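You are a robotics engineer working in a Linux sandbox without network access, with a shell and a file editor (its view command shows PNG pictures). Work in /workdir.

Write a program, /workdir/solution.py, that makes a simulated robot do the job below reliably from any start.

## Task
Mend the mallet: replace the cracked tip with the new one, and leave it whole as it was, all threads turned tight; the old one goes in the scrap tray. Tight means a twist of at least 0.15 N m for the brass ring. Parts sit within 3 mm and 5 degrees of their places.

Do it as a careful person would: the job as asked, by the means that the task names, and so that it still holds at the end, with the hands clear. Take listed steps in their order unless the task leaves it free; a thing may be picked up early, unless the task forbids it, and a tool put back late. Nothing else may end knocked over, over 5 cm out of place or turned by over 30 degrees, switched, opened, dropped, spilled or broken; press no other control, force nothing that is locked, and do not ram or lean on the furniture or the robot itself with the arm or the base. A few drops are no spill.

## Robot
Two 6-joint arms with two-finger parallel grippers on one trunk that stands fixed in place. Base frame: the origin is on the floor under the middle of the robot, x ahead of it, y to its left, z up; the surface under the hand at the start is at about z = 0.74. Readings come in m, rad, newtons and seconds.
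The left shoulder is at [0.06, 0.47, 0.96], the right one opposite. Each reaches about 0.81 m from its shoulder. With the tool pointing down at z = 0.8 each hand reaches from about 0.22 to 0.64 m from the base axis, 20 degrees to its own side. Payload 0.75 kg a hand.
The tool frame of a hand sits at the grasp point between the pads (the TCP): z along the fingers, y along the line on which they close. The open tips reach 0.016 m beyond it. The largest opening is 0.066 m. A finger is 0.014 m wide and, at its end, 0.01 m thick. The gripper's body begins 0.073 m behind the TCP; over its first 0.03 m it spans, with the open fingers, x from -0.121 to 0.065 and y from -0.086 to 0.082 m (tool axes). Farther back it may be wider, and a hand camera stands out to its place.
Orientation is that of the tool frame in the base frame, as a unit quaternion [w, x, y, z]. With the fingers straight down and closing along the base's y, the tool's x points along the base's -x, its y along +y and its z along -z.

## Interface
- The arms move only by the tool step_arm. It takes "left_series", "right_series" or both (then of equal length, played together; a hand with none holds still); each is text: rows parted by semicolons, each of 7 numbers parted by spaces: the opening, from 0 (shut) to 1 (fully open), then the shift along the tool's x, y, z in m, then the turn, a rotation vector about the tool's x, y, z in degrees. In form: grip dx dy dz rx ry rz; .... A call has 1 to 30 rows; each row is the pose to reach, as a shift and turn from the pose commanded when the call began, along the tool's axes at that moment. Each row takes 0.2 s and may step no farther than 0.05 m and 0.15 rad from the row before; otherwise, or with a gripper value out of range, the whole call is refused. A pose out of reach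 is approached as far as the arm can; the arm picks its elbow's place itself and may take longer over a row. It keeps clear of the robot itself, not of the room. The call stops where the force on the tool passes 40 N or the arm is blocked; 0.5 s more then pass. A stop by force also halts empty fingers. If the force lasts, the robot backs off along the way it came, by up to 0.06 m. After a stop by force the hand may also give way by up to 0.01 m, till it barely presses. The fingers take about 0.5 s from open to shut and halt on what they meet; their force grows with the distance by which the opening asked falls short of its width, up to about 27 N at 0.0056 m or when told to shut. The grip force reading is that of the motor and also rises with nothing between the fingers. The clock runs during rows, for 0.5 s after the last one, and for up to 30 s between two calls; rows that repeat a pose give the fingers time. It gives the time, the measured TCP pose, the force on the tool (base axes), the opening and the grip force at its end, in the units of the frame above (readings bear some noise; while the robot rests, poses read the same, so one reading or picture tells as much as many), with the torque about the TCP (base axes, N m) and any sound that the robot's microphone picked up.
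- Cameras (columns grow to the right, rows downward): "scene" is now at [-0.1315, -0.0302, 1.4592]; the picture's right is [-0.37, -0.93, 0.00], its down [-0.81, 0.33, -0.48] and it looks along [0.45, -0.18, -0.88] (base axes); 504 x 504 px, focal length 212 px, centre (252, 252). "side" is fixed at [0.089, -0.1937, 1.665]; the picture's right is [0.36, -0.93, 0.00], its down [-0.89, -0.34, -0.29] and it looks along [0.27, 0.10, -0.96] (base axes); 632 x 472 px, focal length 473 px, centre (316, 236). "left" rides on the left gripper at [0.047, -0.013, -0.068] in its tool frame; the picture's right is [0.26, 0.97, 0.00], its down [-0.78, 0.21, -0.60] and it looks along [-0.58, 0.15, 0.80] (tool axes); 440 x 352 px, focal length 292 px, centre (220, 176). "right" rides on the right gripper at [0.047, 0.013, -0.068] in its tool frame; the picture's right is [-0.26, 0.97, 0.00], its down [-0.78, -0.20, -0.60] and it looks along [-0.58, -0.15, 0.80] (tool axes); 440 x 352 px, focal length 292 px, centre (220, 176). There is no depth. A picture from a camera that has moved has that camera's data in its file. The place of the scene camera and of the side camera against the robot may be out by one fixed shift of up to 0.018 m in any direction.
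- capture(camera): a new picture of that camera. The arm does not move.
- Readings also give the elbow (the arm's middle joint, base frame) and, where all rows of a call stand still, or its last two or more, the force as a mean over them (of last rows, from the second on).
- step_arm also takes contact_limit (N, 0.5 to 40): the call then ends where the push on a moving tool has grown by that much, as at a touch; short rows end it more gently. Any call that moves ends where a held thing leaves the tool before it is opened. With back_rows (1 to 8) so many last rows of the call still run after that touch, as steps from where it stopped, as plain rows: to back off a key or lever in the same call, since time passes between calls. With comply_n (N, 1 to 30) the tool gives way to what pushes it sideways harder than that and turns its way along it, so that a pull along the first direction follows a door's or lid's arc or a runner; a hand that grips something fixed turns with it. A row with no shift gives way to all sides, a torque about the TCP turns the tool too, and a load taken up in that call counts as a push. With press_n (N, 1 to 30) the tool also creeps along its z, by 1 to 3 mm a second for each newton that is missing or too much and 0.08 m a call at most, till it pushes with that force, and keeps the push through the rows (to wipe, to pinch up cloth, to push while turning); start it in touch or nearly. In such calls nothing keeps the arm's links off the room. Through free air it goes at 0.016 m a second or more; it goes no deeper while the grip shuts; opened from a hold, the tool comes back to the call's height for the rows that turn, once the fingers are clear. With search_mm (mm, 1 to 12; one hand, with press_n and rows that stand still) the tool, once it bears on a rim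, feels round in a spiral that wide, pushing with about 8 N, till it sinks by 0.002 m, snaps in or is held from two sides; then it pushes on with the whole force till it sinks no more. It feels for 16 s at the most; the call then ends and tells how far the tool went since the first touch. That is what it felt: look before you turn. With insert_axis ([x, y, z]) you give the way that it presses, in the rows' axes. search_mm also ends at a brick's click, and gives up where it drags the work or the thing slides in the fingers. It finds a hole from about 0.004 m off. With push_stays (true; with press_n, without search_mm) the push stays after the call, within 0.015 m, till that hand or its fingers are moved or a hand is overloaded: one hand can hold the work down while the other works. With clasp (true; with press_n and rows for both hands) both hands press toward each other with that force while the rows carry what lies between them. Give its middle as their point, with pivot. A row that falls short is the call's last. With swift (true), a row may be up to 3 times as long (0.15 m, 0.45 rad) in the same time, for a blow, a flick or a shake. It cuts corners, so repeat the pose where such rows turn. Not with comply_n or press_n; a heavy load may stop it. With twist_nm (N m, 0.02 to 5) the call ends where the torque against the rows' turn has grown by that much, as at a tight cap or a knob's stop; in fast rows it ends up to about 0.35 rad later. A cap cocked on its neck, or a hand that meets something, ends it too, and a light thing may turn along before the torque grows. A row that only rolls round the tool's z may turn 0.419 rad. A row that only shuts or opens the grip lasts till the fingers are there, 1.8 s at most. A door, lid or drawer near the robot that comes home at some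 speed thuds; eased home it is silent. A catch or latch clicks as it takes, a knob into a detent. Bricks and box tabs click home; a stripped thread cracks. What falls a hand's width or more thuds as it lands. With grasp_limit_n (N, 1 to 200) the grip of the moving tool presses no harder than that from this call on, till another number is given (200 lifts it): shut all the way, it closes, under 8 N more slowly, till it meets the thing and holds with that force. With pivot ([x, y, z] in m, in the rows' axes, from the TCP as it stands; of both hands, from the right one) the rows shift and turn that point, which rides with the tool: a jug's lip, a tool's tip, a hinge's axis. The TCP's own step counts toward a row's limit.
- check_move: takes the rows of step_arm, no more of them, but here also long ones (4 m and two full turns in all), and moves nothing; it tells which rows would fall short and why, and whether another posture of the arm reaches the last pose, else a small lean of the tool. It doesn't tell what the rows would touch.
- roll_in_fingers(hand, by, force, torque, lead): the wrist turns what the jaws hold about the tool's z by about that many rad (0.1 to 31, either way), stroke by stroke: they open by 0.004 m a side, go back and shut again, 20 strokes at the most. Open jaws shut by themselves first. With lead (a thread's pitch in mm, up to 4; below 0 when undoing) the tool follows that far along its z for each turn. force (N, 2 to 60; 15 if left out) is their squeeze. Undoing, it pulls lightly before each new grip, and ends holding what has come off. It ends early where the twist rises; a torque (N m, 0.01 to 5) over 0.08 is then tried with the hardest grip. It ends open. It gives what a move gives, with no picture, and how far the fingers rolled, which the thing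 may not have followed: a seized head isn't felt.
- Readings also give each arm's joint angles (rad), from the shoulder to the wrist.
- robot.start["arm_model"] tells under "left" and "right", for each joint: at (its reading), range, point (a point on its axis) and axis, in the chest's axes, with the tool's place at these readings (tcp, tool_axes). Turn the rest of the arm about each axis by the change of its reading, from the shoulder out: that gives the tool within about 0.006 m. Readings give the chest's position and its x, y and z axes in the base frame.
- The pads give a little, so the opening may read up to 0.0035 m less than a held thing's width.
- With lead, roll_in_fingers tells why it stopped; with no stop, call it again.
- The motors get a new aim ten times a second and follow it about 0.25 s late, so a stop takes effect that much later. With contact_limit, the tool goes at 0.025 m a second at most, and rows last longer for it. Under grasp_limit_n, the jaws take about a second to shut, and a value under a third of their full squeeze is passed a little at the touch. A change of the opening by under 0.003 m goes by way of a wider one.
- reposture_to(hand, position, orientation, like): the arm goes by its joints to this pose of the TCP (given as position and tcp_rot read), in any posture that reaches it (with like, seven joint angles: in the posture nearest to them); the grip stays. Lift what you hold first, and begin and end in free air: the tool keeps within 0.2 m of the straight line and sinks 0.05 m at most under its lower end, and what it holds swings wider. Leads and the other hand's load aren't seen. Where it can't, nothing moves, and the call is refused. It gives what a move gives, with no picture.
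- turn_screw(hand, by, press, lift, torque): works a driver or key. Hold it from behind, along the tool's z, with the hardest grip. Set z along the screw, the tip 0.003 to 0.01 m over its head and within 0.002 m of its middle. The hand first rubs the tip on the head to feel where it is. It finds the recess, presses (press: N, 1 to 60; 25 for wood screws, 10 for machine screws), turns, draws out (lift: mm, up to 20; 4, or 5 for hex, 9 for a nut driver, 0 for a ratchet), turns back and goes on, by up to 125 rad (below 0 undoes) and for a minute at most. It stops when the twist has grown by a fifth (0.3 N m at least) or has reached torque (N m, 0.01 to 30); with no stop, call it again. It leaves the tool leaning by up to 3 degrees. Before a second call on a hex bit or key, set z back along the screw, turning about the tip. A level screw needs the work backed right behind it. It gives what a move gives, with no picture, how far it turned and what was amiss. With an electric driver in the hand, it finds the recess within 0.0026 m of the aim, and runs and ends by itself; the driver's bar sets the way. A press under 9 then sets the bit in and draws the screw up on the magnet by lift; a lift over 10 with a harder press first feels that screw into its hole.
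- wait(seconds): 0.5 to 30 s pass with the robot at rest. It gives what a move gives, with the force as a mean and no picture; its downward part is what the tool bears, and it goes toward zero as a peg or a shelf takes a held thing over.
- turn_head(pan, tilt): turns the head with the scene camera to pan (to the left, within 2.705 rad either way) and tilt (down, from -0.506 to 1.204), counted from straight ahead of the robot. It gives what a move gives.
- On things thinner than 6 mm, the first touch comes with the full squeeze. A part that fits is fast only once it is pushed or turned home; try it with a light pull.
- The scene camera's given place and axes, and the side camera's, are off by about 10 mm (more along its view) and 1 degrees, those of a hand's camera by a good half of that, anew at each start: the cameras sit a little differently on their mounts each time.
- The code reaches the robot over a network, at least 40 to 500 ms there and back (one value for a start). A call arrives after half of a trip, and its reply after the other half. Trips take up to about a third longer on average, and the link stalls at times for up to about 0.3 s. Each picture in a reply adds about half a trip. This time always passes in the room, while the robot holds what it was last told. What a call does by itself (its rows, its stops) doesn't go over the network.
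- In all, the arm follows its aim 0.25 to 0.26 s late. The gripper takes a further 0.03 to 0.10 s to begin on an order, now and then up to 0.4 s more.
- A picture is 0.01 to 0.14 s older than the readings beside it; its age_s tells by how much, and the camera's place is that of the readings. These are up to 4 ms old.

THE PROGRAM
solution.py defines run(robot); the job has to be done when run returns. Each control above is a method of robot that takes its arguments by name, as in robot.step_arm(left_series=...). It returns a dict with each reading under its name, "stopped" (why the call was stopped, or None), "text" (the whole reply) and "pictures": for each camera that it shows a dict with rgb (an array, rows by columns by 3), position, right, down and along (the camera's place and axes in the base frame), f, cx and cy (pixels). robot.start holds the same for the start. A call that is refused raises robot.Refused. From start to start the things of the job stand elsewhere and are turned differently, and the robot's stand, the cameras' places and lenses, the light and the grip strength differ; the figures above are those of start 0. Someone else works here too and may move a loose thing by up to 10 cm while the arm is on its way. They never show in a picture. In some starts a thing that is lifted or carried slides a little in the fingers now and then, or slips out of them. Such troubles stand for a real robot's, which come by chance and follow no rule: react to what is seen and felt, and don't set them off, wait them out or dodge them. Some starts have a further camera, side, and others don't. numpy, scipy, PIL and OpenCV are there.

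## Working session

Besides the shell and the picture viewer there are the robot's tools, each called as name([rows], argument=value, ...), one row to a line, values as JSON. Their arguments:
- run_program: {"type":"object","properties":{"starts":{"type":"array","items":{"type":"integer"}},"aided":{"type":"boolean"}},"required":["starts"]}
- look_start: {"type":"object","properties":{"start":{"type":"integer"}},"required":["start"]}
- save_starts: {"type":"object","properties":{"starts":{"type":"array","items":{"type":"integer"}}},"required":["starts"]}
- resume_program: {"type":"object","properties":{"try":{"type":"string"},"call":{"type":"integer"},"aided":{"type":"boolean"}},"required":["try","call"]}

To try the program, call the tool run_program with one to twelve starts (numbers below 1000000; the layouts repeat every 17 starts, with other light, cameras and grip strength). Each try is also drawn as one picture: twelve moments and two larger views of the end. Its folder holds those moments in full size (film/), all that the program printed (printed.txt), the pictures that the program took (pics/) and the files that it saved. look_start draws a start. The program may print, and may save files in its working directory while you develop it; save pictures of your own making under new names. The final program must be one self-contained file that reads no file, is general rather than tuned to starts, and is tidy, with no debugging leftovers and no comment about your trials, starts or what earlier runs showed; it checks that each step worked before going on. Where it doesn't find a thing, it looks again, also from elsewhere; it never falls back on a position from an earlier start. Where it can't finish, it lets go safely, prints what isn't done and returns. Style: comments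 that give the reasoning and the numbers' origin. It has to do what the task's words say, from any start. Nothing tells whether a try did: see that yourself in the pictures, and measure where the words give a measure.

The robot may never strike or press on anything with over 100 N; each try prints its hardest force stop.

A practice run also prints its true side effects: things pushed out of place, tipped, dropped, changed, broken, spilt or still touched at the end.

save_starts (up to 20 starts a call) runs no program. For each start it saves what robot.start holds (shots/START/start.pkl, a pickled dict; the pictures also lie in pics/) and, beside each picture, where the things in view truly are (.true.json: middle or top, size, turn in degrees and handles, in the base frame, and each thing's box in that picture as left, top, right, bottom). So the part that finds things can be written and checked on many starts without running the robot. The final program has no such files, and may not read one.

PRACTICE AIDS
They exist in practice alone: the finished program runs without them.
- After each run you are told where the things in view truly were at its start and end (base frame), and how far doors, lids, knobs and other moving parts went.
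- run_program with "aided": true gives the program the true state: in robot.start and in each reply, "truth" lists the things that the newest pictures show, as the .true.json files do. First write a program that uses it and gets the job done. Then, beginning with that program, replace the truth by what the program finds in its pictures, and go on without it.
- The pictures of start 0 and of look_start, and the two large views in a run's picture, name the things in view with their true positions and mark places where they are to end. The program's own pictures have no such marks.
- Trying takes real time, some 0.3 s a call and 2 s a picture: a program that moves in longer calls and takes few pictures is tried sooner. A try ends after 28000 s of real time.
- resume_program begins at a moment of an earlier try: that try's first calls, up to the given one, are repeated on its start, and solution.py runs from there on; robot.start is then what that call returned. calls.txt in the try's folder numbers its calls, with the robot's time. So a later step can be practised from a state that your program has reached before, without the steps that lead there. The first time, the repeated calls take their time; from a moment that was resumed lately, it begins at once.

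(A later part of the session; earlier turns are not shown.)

```bash
cd /workdir; cat src/p2.py
```

```text
# -------------------------------------------------------------------------------------- vision

class Picture:
    """A camera picture, balanced on its white, with the colour measures that tell things apart."""

    def __init__(self, data):
        rgb = data['rgb'].astype(np.float32)
        self.size = np.array(rgb.shape[1::-1])
        self.f = data['f']
        self.centre = np.array([data['cx'], data['cy']]) - 0.5
        u, _, vt = np.linalg.svd(np.c_[data['right'], data['down'], data['along']])
        self.told = pose(data['position'], u @ vt)      # the camera's pose by the readings
        self.camera = None                              # its pose on the board, once known

        # The brightest pale area is the board: it gives the colour cast and the exposure.
        soft = cv2.GaussianBlur(rgb, (0, 0), 1.5)
        red, blue = soft[..., 0], soft[..., 2]
        pale = (blue > 0.6 * np.percentile(blue, 99)) & (blue > 0.78 * red) & (soft.max(2) < 250)
        if pale.sum() < 200:
            pale = blue >= np.percentile(blue, 97)
        white = np.maximum(np.median(soft[pale], 0), 1)
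        rgb /= white
        r, g, b = cv2.split(rgb)
        self.light = (r + g + b) / 3
        self.dark = (soft / white).max(2) < 0.36
        # Each measure is high on its own colour and falls toward all that lies around it. Blue
        # is about 0.65 of green in wood and 0.25 in brass; green is 0.35 of red in the tray.
        self.measure = {'wood': r - b, 'gold': g - 1.6 * b, 'red': r - 1.6 * g,
                        'grey': -np.minimum(r + np.abs(r - b), 0.9), 'dark': -self.light, 'any': rgb}
        glare = (3 * g - 2 * r - 1.25 * b > 0.1) & (r - b > 0.3)        # on brass it is lemon
        self.mask = {'gold': (g - 2 * b > 0.02) & (g > 0.55 * r) | glare, 'red': r - 1.8 * g > 0.04,
                     'grey': r + 2 * np.abs(r - b) < 0.62}
        # Colours that a part may also show, though other things do too: brass mirrors the wood.
        self.loose_mask = {'gold': (r - b > 0.25 * r + 0.03) & (g > 0.5 * r), 'red': r - 1.4 * g > 0.02,
                           'grey': r + 2 * np.abs(r - b) < 0.8}
        self.hidden = np.zeros(rgb.shape[:2], bool)     # what the fingers cover

    def project(self, points):
        """Pixels of points given in the camera's frame."""
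        return self.centre + self.f * points[..., :2] / np.maximum(points[..., 2:], 1e-3)

    def pixels(self, points):
        """Pixels of points given in the board's frame."""
        return self.project(apply(inverse(self.camera), points))

    def on_level(self, pixel, height):
        """The point of the board's frame at this height that the pixel shows."""
        ray = self.camera[:3, :3] @ np.r_[(pixel - self.centre) / self.f, 1]
        return self.camera[:3, 3] + ray * (height - self.camera[2, 3]) / min(ray[2], -0.05)

    def inside(self, pixels, margin=3):
        return ((pixels >= margin) & (pixels <= self.size - 1 - margin)).all(-1)

    def at(self, image, pixels):
        index = np.clip(np.rint(pixels), 0, self.size - 1).astype(int)
        return image[index[..., 1], index[..., 0]]

    def cover(self, points):
        """Mask of the convex solid with these corners in the camera's frame."""
        image = np.zeros(self.hidden.shape, np.uint8)
        if points[:, 2].min() > 5 * MM:
            hull = cv2.convexHull(np.clip(self.project(points), -2e4, 2e4).astype(np.float32))
            cv2.fillConvexPoly(image, np.rint(hull * 16).astype(np.int32), 1, shift=4)
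        return image > 0

    def edges_near(self, colour, pixels, normals, reach):
        """Along each normal, the nearest strong fall of a colour measure, and whether there is one."""
        if not len(pixels):
            return pixels, np.zeros(0, bool)
        t = np.arange(-reach - 2.5, reach + 2.6, 0.5)
        profile = 0
        for aside in (-1, 0, 1):
            line = (pixels + aside * normals[:, ::-1] * [1, -1])[:, None] + t[:, None] * normals[:, None]
            profile += cv2.remap(self.measure[colour], line.astype(np.float32), None, cv2.INTER_LINEAR,
                                 borderMode=cv2.BORDER_REPLICATE) / 3
        fall, t = profile[:, :-4] - profile[:, 4:], t[2:-2]
        if fall.ndim == 3:
            fall = np.linalg.norm(fall, axis=2)
        peak = np.zeros(fall.shape, bool)
        peak[:, 1:-1] = (fall[:, 1:-1] >= fall[:, :-2]) & (fall[:, 1:-1] > fall[:, 2:])
        # A fall under 0.05 is grain; beyond 0.2, nearness counts for more than strength.
        merit = (peak & (fall > 0.05)) * (np.minimum(fall, 0.2) + 0.2 * fall) * np.exp(-0.5 * (t / reach) ** 2)
        best = np.clip(merit.argmax(1), 1, len(t) - 2)
        a, b, c = (fall[np.arange(len(best)), best + k] for k in (-1, 0, 1))
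        offset = t[best] + 0.25 * np.clip((a - c) / np.minimum(a - 2 * b + c, -1e-9), -1, 1)
        return pixels + offset[:, None] * normals, merit.max(1) > 0


def grown(mask, by):
    return cv2.dilate(mask.astype(np.uint8), np.ones((2 * by + 1, 2 * by + 1))) > 0


class Hull:
    """The outline of a convex solid in a picture, sampled every 4 pixels or closer."""

    def __init__(self, picture, to_camera, corners):
        seen = apply(to_camera, corners)
        flat = picture.project(seen)
        order = cv2.convexHull(flat.astype(np.float32), returnPoints=False)[:, 0]
        self.starts, depth, corners = flat[order], seen[order, 2], corners[order]
        sides = np.roll(self.starts, -1, 0) - self.starts
        self.outward = unit(sides)[:, ::-1] * [1, -1]
        ends = np.r_[0, np.cumsum(np.linalg.norm(sides, axis=1))]
        count = int(np.clip(ends[-1] / 4, 32, 250)) if seen[:, 2].min() > 10 * MM else 0
        along = (np.arange(count) + 0.5) * ends[-1] / max(count, 1)
        i = np.searchsorted(ends, along) - 1
        j = (i + 1) % len(order)
        u = (along - ends[i]) / (ends[i + 1] - ends[i])
        u = (u * depth[i] / (u * depth[i] + (1 - u) * depth[j]))[:, None]       # undo the perspective
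        self.points, self.normals = corners[i] * (1 - u) + corners[j] * u, self.outward[i]
        self.pixels = picture.project(apply(to_camera, self.points))

    def distance(self, pixels):
        """How far outside the outline the pixels lie."""
        return (pixels @ self.outward.T - (self.starts * self.outward).sum(1)).max(1)


def silhouette(picture, to_camera, solids, bore=()):
    """Points on the joint outline of the solids and of the view through the bore, and its normals."""
    found = []
    for pieces, side in ((solids, 1), (bore, -1)):
        hulls = [Hull(picture, to_camera, piece) for piece in pieces]
        for hull in hulls:
            free = np.ones(len(hull.points), bool)
            for other in hulls:
                if other is not hull and len(other.points):
                    free &= side * other.distance(hull.pixels) > 0
            found.append((hull.points[free], side * hull.normals[free]))
    return [np.vstack(column) for column in zip(*found)]


def line_edges(picture, to_camera, lines, count):
    """Points along straight edges, and normals to the left of each as the picture shows it."""
    share = np.linspace(0.03, 0.97, count)[:, None]
    points = np.vstack([a + share * (b - a) for a, b in lines])
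    ahead = points + np.repeat([1e-4 * unit(b - a) for a, b in lines], count, 0)
    way = picture.project(apply(to_camera, ahead)) - picture.project(apply(to_camera, points))
    return points, unit(way)[:, ::-1] * [1, -1]


def fit_outline(colour, outlines, to_camera, prior, reaches, step=np.zeros(6)):
    """Find the step that lays model outlines on the edges in one or more pictures.

    outlines: for each picture (picture, edges, hidden); edges(T) gives the model's points and
    their normals when T takes the model to the camera, which to_camera(picture, step) does.
    The search for edges narrows by the given reaches in pixels. Returns the step, its covariance
    and the share of the points in view that lie within a pixel of an edge.
    """
    for reach in reaches:
        matches, in_view = [], 0
        for picture, edges, hidden in outlines:
            T = to_camera(picture, step)
            points, normals = edges(T)
            seen = apply(T, points)
            pixels = picture.project(seen)
            clear = (seen[:, 2] > 20 * MM) & picture.inside(pixels) & ~picture.at(hidden, pixels)
            points, normals = points[clear], normals[clear]
            # Colour is more blurred than brightness, so the last round takes any contrast.
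            targets, found = picture.edges_near(colour if reach >= 2 else 'any', pixels[clear], normals, reach)
            matches.append((picture, points[found], normals[found], targets[found]))
            in_view += clear.sum()

        def misfit(x):
            return np.concatenate([((picture.project(apply(to_camera(picture, x), points)) - targets) * normals).sum(1)
                                   for picture, points, normals, targets in matches])

        for _ in range(4):
            r = misfit(step)
            J = np.stack([(misfit(step + 1e-6 * e) - r) / 1e-6 for e in np.eye(6)], 1)
            # Far matches are strays and lose their weight; neighbours err alike, hence the 4.
            weight = 1 / (1 + (3 * r / reach) ** 2) ** 2 / (reach / 3) ** 2 / 4
            covariance = np.linalg.inv(J.T @ (weight[:, None] * J) + np.linalg.inv(prior))
            step = step - covariance @ (J.T @ (weight * r) + np.linalg.solve(prior, step))
    return step, covariance, (np.abs(misfit(step)) < 1).sum() / max(in_view, 30)


def board_edges(picture, to_camera):
    """Where wood meets white: the board's rim, the block, the rest and the handle."""
    rim = line_edges(picture, to_camera, [(BOARD[a], BOARD[b]) for a, b in ((0, 2), (2, 3), (3, 1), (1, 0))], 60)
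    wood = silhouette(picture, to_camera, [BLOCK, *REST, *HANDLE])
    return [np.vstack(column) for column in zip(rim, wood)]


def fit_board(picture, holder, mount, prior, rough=False):
    """Correct the pose of what holds the camera by the board in the picture."""
    def to_camera(_, step):
        return inverse(nudged(holder, step) @ mount)

    step = np.zeros(6)
    hidden = grown(picture.hidden | picture.dark | picture.mask['gold'] | picture.mask['red'], 4)
    if rough:
        # The readings may be off by 6 degrees and 2 cm: slide and turn the outline over the picture.
        wood = cv2.GaussianBlur(np.clip(picture.measure['wood'], 0, 0.25), (0, 0), 3)
        slides = np.array(list(itertools.product(np.arange(-69, 70, 3.0), repeat=2)))
        camera, best = holder @ mount, -np.inf
        for roll in np.arange(-6, 7, 3) * DEG:
            T = inverse(camera @ pose(axes=turn(roll * UP)))
            points, normals = board_edges(picture, T)
            pixels = picture.project(apply(T, points)) + slides[:, None]
            fall = picture.at(wood, pixels - 5 * normals) - picture.at(wood, pixels + 5 * normals)
            scores = (fall * picture.inside(pixels) * ~picture.at(hidden, pixels)).sum(1)
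            if scores.max() > best:
                best, (right, down) = scores.max(), slides[scores.argmax()] / picture.f
                step = step_to(inverse(T) @ pose(axes=turn([down, -right, 0])) @ inverse(mount), holder)
    hidden = hidden | picture.cover(apply(to_camera(picture, step), HEAD * [1.15, 1.15, 1]))
    return fit_outline('wood', [(picture, lambda T: board_edges(picture, T), hidden)], to_camera, prior,
                       (16, 12, 8, 6, 4, 2.5) if rough else (8, 4, 2.5), step)


def find_board(picture):
    """The board's pose in the base frame from a far picture, or None. Sets the picture's camera."""
    cell, half = 5 * MM, 64     # a map of the table from above, 0.64 m of it under each trial
    picture.camera = picture.told
    x, y = np.meshgrid(np.arange(-0.2, 1.1, cell), np.arange(-0.9, 0.9, cell))
    pixels = picture.pixels(np.stack([x, y, np.full_like(x, TABLE_Z + BOARD_THICKNESS)], -1))
    whiteness = np.clip(1 - picture.measure['wood'] / 0.12, -1, 1) * ~picture.dark
    table = (picture.at(whiteness, pixels) * picture.inside(pixels)).astype(np.float32)
    grid = np.stack(np.meshgrid(*[np.arange(-half, half + 1) * cell] * 2), -1)
    centre, extent = BOARD.mean(0), np.ptp(BOARD, axis=0)[:2] / 2
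    trials = []
    for heading in np.arange(0, 180, 3) * DEG:      # white inside, wood for 3 cm around
        outside = (np.abs(grid @ turn(heading * UP)[:2, :2]) - extent).max(-1)
        pattern = (outside < 0) - 2.0 * ((outside >= 0) & (outside < 30 * MM))
        _, score, _, (i, j) = cv2.minMaxLoc(cv2.matchTemplate(table, pattern.astype(np.float32), cv2.TM_CCORR))
        trials.append((score, heading, x[j + half, i + half], y[j + half, i + half]))
    fits = []
    for (_, heading, *place), flip in itertools.product(sorted(trials)[-3:], (0, np.pi)):
        board = pose([*place, TABLE_Z + BOARD_THICKNESS], turn((heading + flip) * UP)) @ pose(-centre)
        camera = inverse(board) @ picture.told
        step, _, share = fit_board(picture, np.eye(4), camera, spread((20, 20, 10), (1, 1, 3)))
        fits.append((share, nudged(np.eye(4), step) @ camera))
    share, picture.camera = max(fits, key=lambda fit: fit[0])
    board = picture.told @ inverse(picture.camera)
    level = pose([*board[:2, 3], TABLE_Z + BOARD_THICKNESS], turn(np.arctan2(board[1, 0], board[0, 0]) * UP))
    return level if share > 0.5 else None


def fit_mount(told, views):
    """The hand camera's true pose in the tool frame from (picture, opening) pairs, or None."""
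    def finger_edges(picture, opening):
        left, right = both_fingers(FINGER_EDGES, opening)
        return lambda T: line_edges(picture, T, [*left[:, ::-1], *right], 18)

    outlines = [(picture, finger_edges(picture, opening), np.zeros_like(picture.dark)) for picture, opening in views]
    shifts = np.array(list(itertools.product(np.arange(-18, 19, 1.5) * MM, repeat=3)))
    scores = -40 * (shifts ** 2).sum(1)     # of equal fits, the one nearest the told place
    for picture, edges, _ in outlines:
        points, normals = edges(inverse(told))
        light = cv2.GaussianBlur(np.clip(picture.light, 0.25, 0.55), (0, 0), 2)
        pixels = picture.project(apply(inverse(told), points[::3] - shifts[:, None]))
        scores += (picture.at(light, pixels + 4 * normals[::3]) - picture.at(light, pixels - 4 * normals[::3])).mean(1)
    step, _, share = fit_outline('dark', outlines, lambda _, step: inverse(nudged(told, step)), spread(5, 0.5),
                                 (7, 4, 2.5, 2), np.r_[shifts[scores.argmax()], 0, 0, 0])
    return nudged(told, step) if share > 0.6 else None


def fit_part(part, pictures, guess, prior, reaches=(12, 6, 3, 1.5)):
    """A part's pose on the board near a guess, and the share of its outline that was found."""
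    middle = guess @ pose(part.middle)

    def placed(step):
        return nudged(middle, step) @ pose(-part.middle)

    outlines = [(picture, lambda T, picture=picture: silhouette(picture, T, part.solids, part.bore),
                 grown(picture.hidden, 2)) for picture in pictures]
    step, _, share = fit_outline(part.colour, outlines, lambda picture, step: inverse(picture.camera) @ placed(step),
                                 prior, reaches)
    return placed(step), share


def likeness(part, picture, place, patch=None):
    """Overlap (0 to 1) of the part's silhouette at this pose with a patch of its colour."""
    T = inverse(picture.camera) @ place
    shape = np.any([picture.cover(apply(T, solid)) for solid in part.solids], 0)
    if patch is None:
        patch = picture.mask[part.colour] & grown(shape, 4)
    if part.bore:
        shape &= ~np.all([picture.cover(apply(T, circle)) for circle in part.bore], 0)
    coloured = shape & (patch | picture.loose_mask[part.colour]) & ~picture.hidden
    return coloured.sum() / max(((shape | patch) & ~picture.hidden).sum(), 1)


def sightings(part, picture, floor_at):
    """Poses near the board at which the part may rest, each with a score from 0 to 1, best first."""
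    mask = (picture.mask[part.colour] & ~picture.hidden).astype(np.uint8)
    if part.colour == 'grey':       # parts it from the thin shadows that it touches
        mask = cv2.morphologyEx(mask, cv2.MORPH_OPEN, np.ones((5, 5)))
    count, labels, stats, centres = cv2.connectedComponentsWithStats(cv2.morphologyEx(mask, cv2.MORPH_CLOSE, np.ones((3, 3))))
    size, board, found = np.ptp(part.corners, axis=0).mean(), Prism(BOARD), []
    for blob in range(1, count):
        patch, trials = (labels == blob) & (mask > 0), []
        for level in (0.0, -BOARD_THICKNESS, TRAY_FLOOR, BLOCK[:, 2].max(), TIP_SEATED):
            middle = picture.on_level(centres[blob], level + part.middle[2])
            area = (size * picture.f / np.linalg.norm(middle - picture.camera[:3, 3])) ** 2
            if abs(floor_at(middle) - level) > MM or board.beside(middle) > 0.12 or not 0.2 < stats[blob, 4] / area < 2.5:
                continue
            for tilt, heading in part.rests:
                place = part.resting(tilt * DEG, heading * DEG, np.r_[middle[:2], level])
                trials.append((likeness(part, picture, place, patch) + 0.05 * (tilt == 0), place))
        fits = []
        for score, place in sorted(trials, key=lambda trial: -trial[0])[:3]:
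            if score > 0.35:
                place, share = fit_part(part, [picture], place, spread((10, 10, 1), (1, 1, 20)))
                fits.append((likeness(part, picture, place, patch) * np.sqrt(share), place))
        found += sorted(fits, key=lambda fit: -fit[0] - 0.05 * (tilt_of(fit[1]) < 10 * DEG))[:1]
    return sorted(found, key=lambda fit: -fit[0])
```

```bash
cd /workdir; cat dev/core.py; cat dev/kin.py; cat dev/t1.py
```

```text
import pickle
np.set_printoptions(precision=2, suppress=True, linewidth=200, floatmode='fixed')
FIXED=[(box(-30,30,-30,30,0,16),1,1),(box(131.7,155.8,-21.9,21.9,0,20),1,1),(box(131.7,155.8,10.5,21.9,0,41.3),1,1),(box(131.7,155.8,-21.9,-10.5,0,41.3),1,1)]
_h=lambda prof: lathe(prof,24)[:,[2,0,1]]+[0,0,30.2*MM]
MALLET=[(lathe([(15.8,16),(15.3,48)]),0,0),(_h([(6.8,15),(6.8,60)]),1,1),(_h([(6.8,60),(9.35,120)]),1,1),(_h([(9.35,120),(9.35,183)]),1,1)]
RING=lathe([(18.28,0.8),(18.28,11.2)])
def board_edges():
    C=MM*np.array([[-170,-110,0],[250,-110,0],[250,150,0],[-170,150,0]])
    t=np.linspace(0.02,0.98,60)[:,None]
    return np.vstack([C[i]+t*(C[(i+1)%4]-C[i]) for i in range(4)]),np.vstack([np.tile(unit(C[(i+1)%4]-C[i]),(60,1)) for i in range(4)])
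def scene_edges(pic,T,solids):
    out,ids=outline(pic,T,solids)
    X=points(solids,out); n=np.vstack([o[4] for o in out]+[np.zeros((0,2))])
    B,D=board_edges(); px,nb=normals(pic,T,B,D); ok=pic.inside(px,3)&(apply(T,B)[:,2]>0.03)&(pic.at(ids,px)==0)
    X=np.vstack([X,B[ok]]); n=np.vstack([n,nb[ok]]); px=pic.project(apply(T,X))
    free=pic.at(cv2.dilate(pic.dark.astype('u1'),np.ones((9,9))),px)==0
    return X[free],px[free],n[free]
def fit_scene(pic,T,solids,rough):
    if rough:
        X,px,n=scene_edges(pic,T,solids)
        g=np.arange(-60,61,3.); G=np.stack(np.meshgrid(g,g),-1).reshape(-1,2)
        W=cv2.GaussianBlur(np.clip(pic.warm,0,0.25),(0,0),3); Q=px[None]+G[:,None]
        d=G[((pic.at(W,Q-5*n)-pic.at(W,Q+5*n))*pic.inside(Q)).sum(1).argmax()]/pic.f
        T=step(np.array([0,0,0,-d[1],d[0],0]))@T
    for reach in (16,12,8,6,4,3) if rough else (8,4,2.5):
        X,px,n=scene_edges(pic,T,solids)
        off,ok=pic.edge_offsets(pic.warm,px,n,reach,0.05); q=(px+off[:,None]*n)[ok]; X=X[ok]; n=n[ok]
        x,r,C=solve(lambda x:((pic.project(apply(step(x)@T,X))-q)*n).sum(1),6,np.array([.02]*3+[.1]*3)*(1 if rough else .1),reach/3)
        T=step(x)@T
    return T,(np.abs(r)<1).sum()/max(len(px),1)
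def miss(A,B): return np.r_[A[:3,3]-B[:3,3],turn_of(A[:3,:3]@B[:3,:3].T)]
U6=np.array([1e3]*3+[1/DEG]*3)
USED=[0,1,3,4,5,6]
class Arm:
    def __init__(s,robot,side,site):
        s.robot=robot; s.side=side; s.sign=1 if side=='left' else -1
        s.K=Kin(robot.start['arm_model'][side],np.array(robot.start['chest position']))
        s.shoulder=s.K.point[1]; s.site=site
        s.offset=np.zeros(6); s.P=np.diag((np.array([1,1,1.5,2,2,4])*DEG)**2); s.fix=np.zeros(6)
        s.read(robot.start); s.aim=s.q.copy(); s.grip=1.0
        s.mid=np.array([0,-.010,0.002,0,0,0.]); s.band=np.array([.0055,.013,.009,.006,.005,.006])
        s.mount=nominal_mount(side); s.seen=False; s.log=[]
    def read(s,r):
        s.r=r; q=np.array(r[s.side+'_joint angles'])[USED]; w=r[s.side+'_tcp_rot']
        s.told=pose(Rotation.from_quat([*w[1:],w[0]]).as_matrix(),r[s.side+'_position'])
        T,J=s.K.fk(q,True); W=1/np.array([.0002]*3+[.001]*3)
        s.q=q+np.linalg.lstsq(np.vstack([J*W[:,None],np.eye(6)/.0006]),np.r_[miss(s.told,T)*W,np.zeros(6)],rcond=None)[0]
        s.width=r[s.side+'_grip_width']; s.force=np.array(r[s.side+'_force']); s.torque=np.array(r[s.side+'_ft_torque'])
    def tool(s,q=None):
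        T=s.K.fk((s.q if q is None else q)+s.offset); return pose(turn(s.fix[3:])@T[:3,:3],T[:3,3]+s.fix[:3])
    def joints(s,G,seed):
        return s.K.ik(pose(turn(-s.fix[3:])@G[:3,:3],G[:3,3]-s.fix[:3]),seed+s.offset)-s.offset
    def play(s,aims,**kw):
        T0=inv(s.K.fk(s.aim)); rows=[]; prev=s.aim
        for a in aims:
            e=miss(s.K.fk(a),s.K.fk(prev)); n=int(max(1,np.ceil(np.linalg.norm(e[:3])/.045),np.ceil(max(np.linalg.norm(e[3:]),np.abs(a-prev).max())/.14)))
            rows+=[prev+(a-prev)*k/n for k in range(1,n+1)]; prev=a
        while rows:
            part,rows=rows[:30],rows[30:]; T0=inv(s.K.fk(s.aim))
            txt='; '.join(' '.join('%.5f'%v for v in (s.grip,*T[:3,3],*turn_of(T)/DEG)) for T in (T0@s.K.fk(a) for a in part))
            s.read(s.robot.step_arm(**{s.side+'_series':txt},**kw)); s.aim=part[-1]
            if s.r['stopped']: print('STOPPED',s.r['stopped']); return
    def move(s,G,pace=0.03,relax=True,hold=1,**kw):
        T=s.tool(); e=miss(G,T); n=int(max(1,np.ceil(np.linalg.norm(e[:3])/pace),np.ceil(np.linalg.norm(e[3:])/.12)))
        q=s.q; path=[]; way=np.zeros(6)
        for k in range(1,n+1):
            nq=s.joints(pose(turn(e[3:]*k/n)@T[:3,:3],T[:3,3]+e[:3]*k/n),q)
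            way=np.where(np.abs(nq-q)>0.0006,np.sign(nq-q),way); q=nq
            path.append(q+s.mid+s.band*way)
        path+=[path[-1]]*hold+([q+s.mid] if relax else [])
        q0=s.q; s.play(path,**kw)
        err=q-s.q; s.log.append((q0,q,s.q,way,s.mid.copy(),s.band.copy(),relax,hold))
        if not s.r['stopped']:
            s.mid=s.mid+0.25*err*np.abs(way); s.band=np.clip(s.band+0.1*err*way,0.002,0.025)
        return miss(s.tool(),G)*U6
    def settle(s,G,tol=(.6,.6,.8),tries=6,**kw):
        for i in range(tries):
            e=s.move(G,**kw)
            if (np.abs(e[:3])<tol).all(): break
        print('   settle',i+1,e)
    def roll(s,by,rise=0,**kw):
        T=s.tool(); T[2,3]+=rise; dq=s.joints(T,s.q)-s.q; dq[5]=by
        s.play([s.aim+dq],**kw)
    def set_grip(s,g,**kw):
        s.grip=g; s.play([s.aim,s.aim],**kw)
    def shot(s):
        r=s.robot.capture(camera=s.side); s.truth=r.get('truth'); return Picture(r['pictures'][s.side])
    def look(s,solids,pic=None):
        pic=pic or s.shot()
        T,qual=fit_scene(pic,inv(s.tool()@s.mount)@s.site,solids,not s.seen); s.seen=True
        M=s.site@inv(T)@inv(s.mount); d=miss(M,s.tool())*U6
        if qual>0.5:
            Rn=np.diag(np.array([.0005]*3+[.15*DEG]*3)**2); o=s.offset.copy()
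            for _ in range(3):
                F,J=s.K.fk(s.q+o,True); Kg=s.P@J.T@np.linalg.inv(J@s.P@J.T+Rn); o=s.offset+Kg@(miss(M,F)+J@(o-s.offset))
            s.offset=o; s.P=(np.eye(6)-Kg@J)@s.P+np.eye(6)*(.03*DEG)**2; s.fix=miss(M,s.K.fk(s.q+o))
        s.qual=qual; s.innov=d
        return pic
    def upright(s,p,yaw=0,lean=0):
        u=unit((np.asarray(p)-s.shoulder)*[1,1,0]); a=np.arctan2(u[1],u[0])
        return pose(turn([0,0,a+yaw])@turn([0,-lean,0])@np.diag([-1.,1,-1]),p)
    def reachable(s,p,yaw=0):
        for lean in np.arange(0,40,.5)*DEG:
            G=s.upright(p,yaw,lean)
            if np.linalg.norm(G[:3,3]-.2*G[:3,2]-s.shoulder)<.602: break
        return G
def truth(tr,name):
    for t in tr:
        if t['name']==name and 'centre' in t: return t
def show(a,*names):
    return ' '.join('%s %s yaw %s tilt %s;'%(n,(np.array(t['centre'])-a.site[:3,3])*1e3,t['yaw'],t['tilt']) for n in names for t in [truth(a.r['truth'],n)] if t)
def brief(r,side):
    return '\n'.join(l for l in r['text'].split('\n') if not l.startswith(('left_','right_','chest','head','truth')) or l.startswith((side+'_force',side+'_ft',side+'_gr')))
def setup(robot):
    t=truth(robot.start['truth'],'brass ring'); site=pose(turn([0,0,t['yaw']*DEG]),t['centre'][:2]+[.748])
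    A={s:Arm(robot,s,site) for s in ('left','right')}
    a,b=sorted(A.values(),key=lambda a:np.linalg.norm(a.shoulder-site[:3,3]))
    b.move(b.upright([0.32,b.sign*0.40,1.02]))
    a.read(b.r); top=site[:3,3]
    a.move(a.reachable(top+[0,0,.17]))
    views=[]
    for g in (0.55,1): a.set_grip(g); views.append((a.shot(),a.width))
    a.mount,q,_,x=fit_mount(a.side,views); print(a.side,'mount',q,x*U6)
    return a,b,top,views[-1][0]
class Kin:
    def __init__(s, model, chest):
        use=[0,1,3,4,5,6]
        s.at=np.array(model['at'])[use]; s.range=np.array(model['range'])[use]
        s.point=np.array(model['point'])[use]+chest; s.axis=unit(np.array(model['axis'])[use])
        U,_,Vt=np.linalg.svd(np.array(model['tool_axes']).T)
        s.T0=pose(U@Vt,np.array(model['tcp'])+chest)
    def fk(s,q,jac=False):
        T=np.eye(4); A=[];P=[]
        for a,p,d in zip(s.axis,s.point,q-s.at):
            A.append(T[:3,:3]@a); P.append(apply(T,p)); R=turn(a*d); T=T@pose(R,p-R@p)
        T=T@s.T0
        if not jac: return T
        A=np.array(A); return T,np.c_[np.cross(A,T[:3,3]-np.array(P)),A].T
    def ik(s,G,q):
        q=np.array(q,float)
        for i in range(8):
            T,J=s.fk(q,True); e=np.r_[G[:3,3]-T[:3,3],turn_of(G[:3,:3]@T[:3,:3].T)]
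            q=q+np.linalg.solve(J.T@J+1e-6*np.eye(6),J.T@e)
        return q
import pickle,sys,json,time,glob
exec(open('src/p1.py').read()+open('src/p2.py').read())
np.set_printoptions(precision=2, suppress=True, linewidth=200, floatmode='fixed')
def nominal(side):
    s = 1 if side == 'right' else -1
    al = unit(np.array([-0.577, -0.1523 * s, 0.8024])); rt = unit(np.array([al[1], -al[0], 0]))
    return pose([0.047, 0.013 * s, -0.0677],np.c_[rt, np.cross(al, rt), al])
def truth(tr,name):
    for t in tr:
        if t['name']==name and 'centre' in t: return t
def draw(pic,data,items,sc=3):
    im=cv2.resize(data['rgb'][...,::-1].copy(),None,fx=sc,fy=sc,interpolation=cv2.INTER_CUBIC)
    for T,(pts,n) in items:
        for p,m in zip(pic.project(apply(T,pts)),n):
            if abs(p).max()<2000:
                q=(p+.5)*sc; cv2.circle(im,tuple(int(v) for v in q),1,(255,0,0),-1); cv2.line(im,tuple(int(v) for v in q),tuple(int(v) for v in q+m*5),(0,200,0))
    return im
def logged(l):
    pic=Picture(l['data']); pic.camera=l['tool']@l['mount']; pic.data=l['data']
    for F in both_fingers(FINGER,l['width']): pic.hidden|=pic.cover(apply(inverse(l['mount']),F))
    st,C,sh=fit_board(pic,l['tool'],l['mount'],spread(1,.3)); pic.camera=nudged(l['tool'],st)@l['mount']; pic.tool=nudged(l['tool'],st)
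    return pic
def zoom(pic,part,P,r=65,n=440):
    T=inverse(pic.camera)@P; c=pic.project(apply(T,part.middle)).astype(int); sc=n/(2*r); out=[]
    for src in (pic.data['rgb'][...,::-1].copy(),cv2.cvtColor(np.clip(128+200*pic.measure[part.colour],0,255).astype('u1'),cv2.COLOR_GRAY2BGR)):
        if out: src[pic.mask[part.colour],1]+=25
        M=np.array([[sc,0,(r-c[0]+.5)*sc-.5],[0,sc,(r-c[1]+.5)*sc-.5]]); im=cv2.warpAffine(src,M,(n,n),flags=cv2.INTER_CUBIC)
        pts,_=silhouette(pic,T,part.solids,part.bore)
        for p in pic.project(apply(T,pts)): cv2.circle(im,tuple(int(round(v)) for v in M@np.r_[p,1]),1,(255,0,255),-1)
        out.append(im)
    return np.vstack(out)
def shot_truth(n):
    out=[]
    for f in glob.glob(f'shots/{n}/pics/*.true.json'):
        for v in json.load(open(f)).values():
            if isinstance(v,list): out+=[t for t in v if isinstance(t,dict) and 'name' in t]
    return out
```

```bash
cd /workdir; cat solution.py | tail -150; ls runs/013_start0 runs/014_start0 runs/015_start6; cat summ.py
```

```text
        T=T@s.T0
        if not jac: return T
        A=np.array(A); return T,np.c_[np.cross(A,T[:3,3]-np.array(P)),A].T
    def ik(s,G,q):
        q=np.array(q,float)
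        for i in range(8):
            T,J=s.fk(q,True); e=np.r_[G[:3,3]-T[:3,3],turn_of(G[:3,:3]@T[:3,:3].T)]
            q=q+np.linalg.solve(J.T@J+1e-6*np.eye(6),J.T@e)
        return q
import pickle
np.set_printoptions(precision=2, suppress=True, linewidth=200, floatmode='fixed')
FIXED=[(box(-30,30,-30,30,0,16),1,1),(box(131.7,155.8,-21.9,21.9,0,20),1,1),(box(131.7,155.8,10.5,21.9,0,41.3),1,1),(box(131.7,155.8,-21.9,-10.5,0,41.3),1,1)]
_h=lambda prof: lathe(prof,24)[:,[2,0,1]]+[0,0,30.2*MM]
MALLET=[(lathe([(15.8,16),(15.3,48)]),0,0),(_h([(6.8,15),(6.8,60)]),1,1),(_h([(6.8,60),(9.35,120)]),1,1),(_h([(9.35,120),(9.35,183)]),1,1)]
RING=lathe([(18.28,0.8),(18.28,11.2)])
def board_edges():
    C=MM*np.array([[-170,-110,0],[250,-110,0],[250,150,0],[-170,150,0]])
    t=np.linspace(0.02,0.98,60)[:,None]
    return np.vstack([C[i]+t*(C[(i+1)%4]-C[i]) for i in range(4)]),np.vstack([np.tile(unit(C[(i+1)%4]-C[i]),(60,1)) for i in range(4)])
def scene_edges(pic,T,solids):
    out,ids=outline(pic,T,solids)
    X=points(solids,out); n=np.vstack([o[4] for o in out]+[np.zeros((0,2))])
    B,D=board_edges(); px,nb=normals(pic,T,B,D); ok=pic.inside(px,3)&(apply(T,B)[:,2]>0.03)&(pic.at(ids,px)==0)
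    X=np.vstack([X,B[ok]]); n=np.vstack([n,nb[ok]]); px=pic.project(apply(T,X))
    free=pic.at(cv2.dilate(pic.dark.astype('u1'),np.ones((9,9))),px)==0
    return X[free],px[free],n[free]
def fit_scene(pic,T,solids,rough):
    if rough:
        X,px,n=scene_edges(pic,T,solids)
        g=np.arange(-60,61,3.); G=np.stack(np.meshgrid(g,g),-1).reshape(-1,2)
        W=cv2.GaussianBlur(np.clip(pic.warm,0,0.25),(0,0),3); Q=px[None]+G[:,None]
        d=G[((pic.at(W,Q-5*n)-pic.at(W,Q+5*n))*pic.inside(Q)).sum(1).argmax()]/pic.f
        T=step(np.array([0,0,0,-d[1],d[0],0]))@T
    for reach in (16,12,8,6,4,3) if rough else (8,4,2.5):
        X,px,n=scene_edges(pic,T,solids)
        off,ok=pic.edge_offsets(pic.warm,px,n,reach,0.05); q=(px+off[:,None]*n)[ok]; X=X[ok]; n=n[ok]
        x,r,C=solve(lambda x:((pic.project(apply(step(x)@T,X))-q)*n).sum(1),6,np.array([.02]*3+[.1]*3)*(1 if rough else .1),reach/3)
        T=step(x)@T
    return T,(np.abs(r)<1).sum()/max(len(px),1)
def miss(A,B): return np.r_[A[:3,3]-B[:3,3],turn_of(A[:3,:3]@B[:3,:3].T)]
U6=np.array([1e3]*3+[1/DEG]*3)
USED=[0,1,3,4,5,6]
class Arm:
    def __init__(s,robot,side,site):
        s.robot=robot; s.side=side; s.sign=1 if side=='left' else -1
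        s.K=Kin(robot.start['arm_model'][side],np.array(robot.start['chest position']))
        s.shoulder=s.K.point[1]; s.site=site
        s.offset=np.zeros(6); s.P=np.diag((np.array([1,1,1.5,2,2,4])*DEG)**2); s.fix=np.zeros(6)
        s.read(robot.start); s.aim=s.q.copy(); s.grip=1.0
        s.mid=np.array([0,-.010,0.002,0,0,0.]); s.band=np.array([.0055,.013,.009,.006,.005,.006])
        s.mount=nominal_mount(side); s.seen=False; s.log=[]
    def read(s,r):
        s.r=r; q=np.array(r[s.side+'_joint angles'])[USED]; w=r[s.side+'_tcp_rot']
        s.told=pose(Rotation.from_quat([*w[1:],w[0]]).as_matrix(),r[s.side+'_position'])
        T,J=s.K.fk(q,True); W=1/np.array([.0002]*3+[.001]*3)
        s.q=q+np.linalg.lstsq(np.vstack([J*W[:,None],np.eye(6)/.0006]),np.r_[miss(s.told,T)*W,np.zeros(6)],rcond=None)[0]
        s.width=r[s.side+'_grip_width']; s.force=np.array(r[s.side+'_force']); s.torque=np.array(r[s.side+'_ft_torque'])
    def tool(s,q=None):
        T=s.K.fk((s.q if q is None else q)+s.offset); return pose(turn(s.fix[3:])@T[:3,:3],T[:3,3]+s.fix[:3])
    def joints(s,G,seed):
        return s.K.ik(pose(turn(-s.fix[3:])@G[:3,:3],G[:3,3]-s.fix[:3]),seed+s.offset)-s.offset
    def play(s,aims,**kw):
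        T0=inv(s.K.fk(s.aim)); rows=[]; prev=s.aim
        for a in aims:
            e=miss(s.K.fk(a),s.K.fk(prev)); n=int(max(1,np.ceil(np.linalg.norm(e[:3])/.045),np.ceil(max(np.linalg.norm(e[3:]),np.abs(a-prev).max())/.14)))
            rows+=[prev+(a-prev)*k/n for k in range(1,n+1)]; prev=a
        while rows:
            part,rows=rows[:30],rows[30:]; T0=inv(s.K.fk(s.aim))
            txt='; '.join(' '.join('%.5f'%v for v in (s.grip,*T[:3,3],*turn_of(T)/DEG)) for T in (T0@s.K.fk(a) for a in part))
            s.read(s.robot.step_arm(**{s.side+'_series':txt},**kw)); s.aim=part[-1]
            if s.r['stopped']: print('STOPPED',s.r['stopped']); return
    def move(s,G,pace=0.03,relax=True,hold=1,**kw):
        T=s.tool(); e=miss(G,T); n=int(max(1,np.ceil(np.linalg.norm(e[:3])/pace),np.ceil(np.linalg.norm(e[3:])/.12)))
        q=s.q; path=[]; way=np.zeros(6)
        for k in range(1,n+1):
            nq=s.joints(pose(turn(e[3:]*k/n)@T[:3,:3],T[:3,3]+e[:3]*k/n),q)
            way=np.where(np.abs(nq-q)>0.0006,np.sign(nq-q),way); q=nq
            path.append(q+s.mid+s.band*way)
        path+=[path[-1]]*hold+([q+s.mid] if relax else [])
        q0=s.q; s.play(path,**kw)
        err=q-s.q; s.log.append((q0,q,s.q,way,s.mid.copy(),s.band.copy(),relax,hold))
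        if not s.r['stopped']:
            s.mid=s.mid+0.25*err*np.abs(way); s.band=np.clip(s.band+0.1*err*way,0.002,0.025)
        return miss(s.tool(),G)*U6
    def settle(s,G,tol=(.6,.6,.8),tries=6,**kw):
        for i in range(tries):
            e=s.move(G,**kw)
            if (np.abs(e[:3])<tol).all(): break
        print('   settle',i+1,e)
    def roll(s,by,rise=0,**kw):
        T=s.tool(); T[2,3]+=rise; dq=s.joints(T,s.q)-s.q; dq[5]=by
        s.play([s.aim+dq],**kw)
    def set_grip(s,g,**kw):
        s.grip=g; s.play([s.aim,s.aim],**kw)
    def shot(s):
        r=s.robot.capture(camera=s.side); s.truth=r.get('truth'); return Picture(r['pictures'][s.side])
    def look(s,solids,pic=None):
        pic=pic or s.shot()
        T,qual=fit_scene(pic,inv(s.tool()@s.mount)@s.site,solids,not s.seen); s.seen=True
        M=s.site@inv(T)@inv(s.mount); d=miss(M,s.tool())*U6
        if qual>0.5:
            Rn=np.diag(np.array([.0005]*3+[.15*DEG]*3)**2); o=s.offset.copy()
            for _ in range(3):
                F,J=s.K.fk(s.q+o,True); Kg=s.P@J.T@np.linalg.inv(J@s.P@J.T+Rn); o=s.offset+Kg@(miss(M,F)+J@(o-s.offset))
            s.offset=o; s.P=(np.eye(6)-Kg@J)@s.P+np.eye(6)*(.03*DEG)**2; s.fix=miss(M,s.K.fk(s.q+o))
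        s.qual=qual; s.innov=d
        return pic
    def upright(s,p,yaw=0,lean=0):
        u=unit((np.asarray(p)-s.shoulder)*[1,1,0]); a=np.arctan2(u[1],u[0])
        return pose(turn([0,0,a+yaw])@turn([0,-lean,0])@np.diag([-1.,1,-1]),p)
    def reachable(s,p,yaw=0):
        for lean in np.arange(0,40,.5)*DEG:
            G=s.upright(p,yaw,lean)
            if np.linalg.norm(G[:3,3]-.2*G[:3,2]-s.shoulder)<.602: break
        return G
def truth(tr,name):
    for t in tr:
        if t['name']==name and 'centre' in t: return t
def show(a,*names):
    return ' '.join('%s %s yaw %s tilt %s;'%(n,(np.array(t['centre'])-a.site[:3,3])*1e3,t['yaw'],t['tilt']) for n in names for t in [truth(a.r['truth'],n)] if t)
def brief(r,side):
    return '\n'.join(l for l in r['text'].split('\n') if not l.startswith(('left_','right_','chest','head','truth')) or l.startswith((side+'_force',side+'_ft',side+'_gr')))
def setup(robot):
    t=truth(robot.start['truth'],'brass ring'); site=pose(turn([0,0,t['yaw']*DEG]),t['centre'][:2]+[.748])
    A={s:Arm(robot,s,site) for s in ('left','right')}
    a,b=sorted(A.values(),key=lambda a:np.linalg.norm(a.shoulder-site[:3,3]))
    b.move(b.upright([0.32,b.sign*0.40,1.02]))
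    a.read(b.r); top=site[:3,3]
    a.move(a.reachable(top+[0,0,.17]))
    views=[]
    for g in (0.55,1): a.set_grip(g); views.append((a.shot(),a.width))
    a.mount,q,_,x=fit_mount(a.side,views); print(a.side,'mount',q,x*U6)
    return a,b,top,views[-1][0]
def run(robot):
    a=Arm(robot,'left',np.eye(4)); print(a.K.range.T, [k for k in robot.start if not k.startswith(('left','right'))])
    a.move(a.upright([.3,.3,1.0]))
    def chk(G):
        T=inv(a.K.fk(a.aim))@G; H=G.copy(); H[2,3]=1.0; H=inv(a.K.fk(a.aim))@H
        return robot.check_move(left_series='; '.join(' '.join('%.5f'%v for v in (.6,*X[:3,3],*turn_of(X)/DEG)) for X in (H,T)))
    r=chk(a.upright([.3,.3,.8])); print({k:v for k,v in r.items()})
    r=chk(a.upright([.12,.25,.77])); print({k:v for k,v in r.items()})
    ok=chk(a.upright([.3,.3,.8]))['text']
    for y in (.15,.25,.33,.42):
        for h in (0,1.57,2.6):
            o=[]
            for z in (.765,.79,.82,.86,.9):
                for x in np.arange(.30,.05,-.015):
                    if 'short' in chk(pose(turn([0,0,-h])@np.diag([-1.,1,-1]),[x,y,z]))['text'].replace(ok,''): break
                o.append(x)
            print(y,h,np.array(o)*1e3)
runs/013_start0:
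calls.txt
film
film.png
log.pkl
pics
printed.txt
solution.py

runs/014_start0:
calls.txt
film
film.png
printed.txt
solution.py

runs/015_start6:
calls.txt
film
film.png
pics
printed.txt
solution.py
import pickle, json, glob, sys, numpy as np
for s in map(int,sys.argv[1:]):
    st=pickle.load(open(f'shots/{s}/start.pkl','rb'))
    th={}
    for f in glob.glob(f'shots/{s}/pics/*.true.json'):
        for t in json.load(open(f))['things']:
            if 'centre' in t: th[t['name']]=t
    print('==',s,list(st['pictures']), 'head',st['head pan, tilt'],'L',st['left_position'],'R',st['right_position'], 'scene', st['pictures']['scene']['position'], st['pictures']['scene']['f'], st['pictures']['scene']['rgb'].shape, st['pictures']['left']['f'],st['pictures']['left']['rgb'].shape, st['chest position'])
    for n in ['mallet work board','mallet','brass ring','cracked tip','tip','scrap tray','mallet leaflet']:
        t=th.get(n)
        if t: print('   ',n,t['centre'],t['size'],t['yaw'],t['tilt'],t['foot_top_z'])
    print('    others',[ (n,t['centre']) for n,t in th.items() if n not in ['mallet work board','mallet','brass ring','cracked tip','tip','scrap tray','mallet leaflet']])
```

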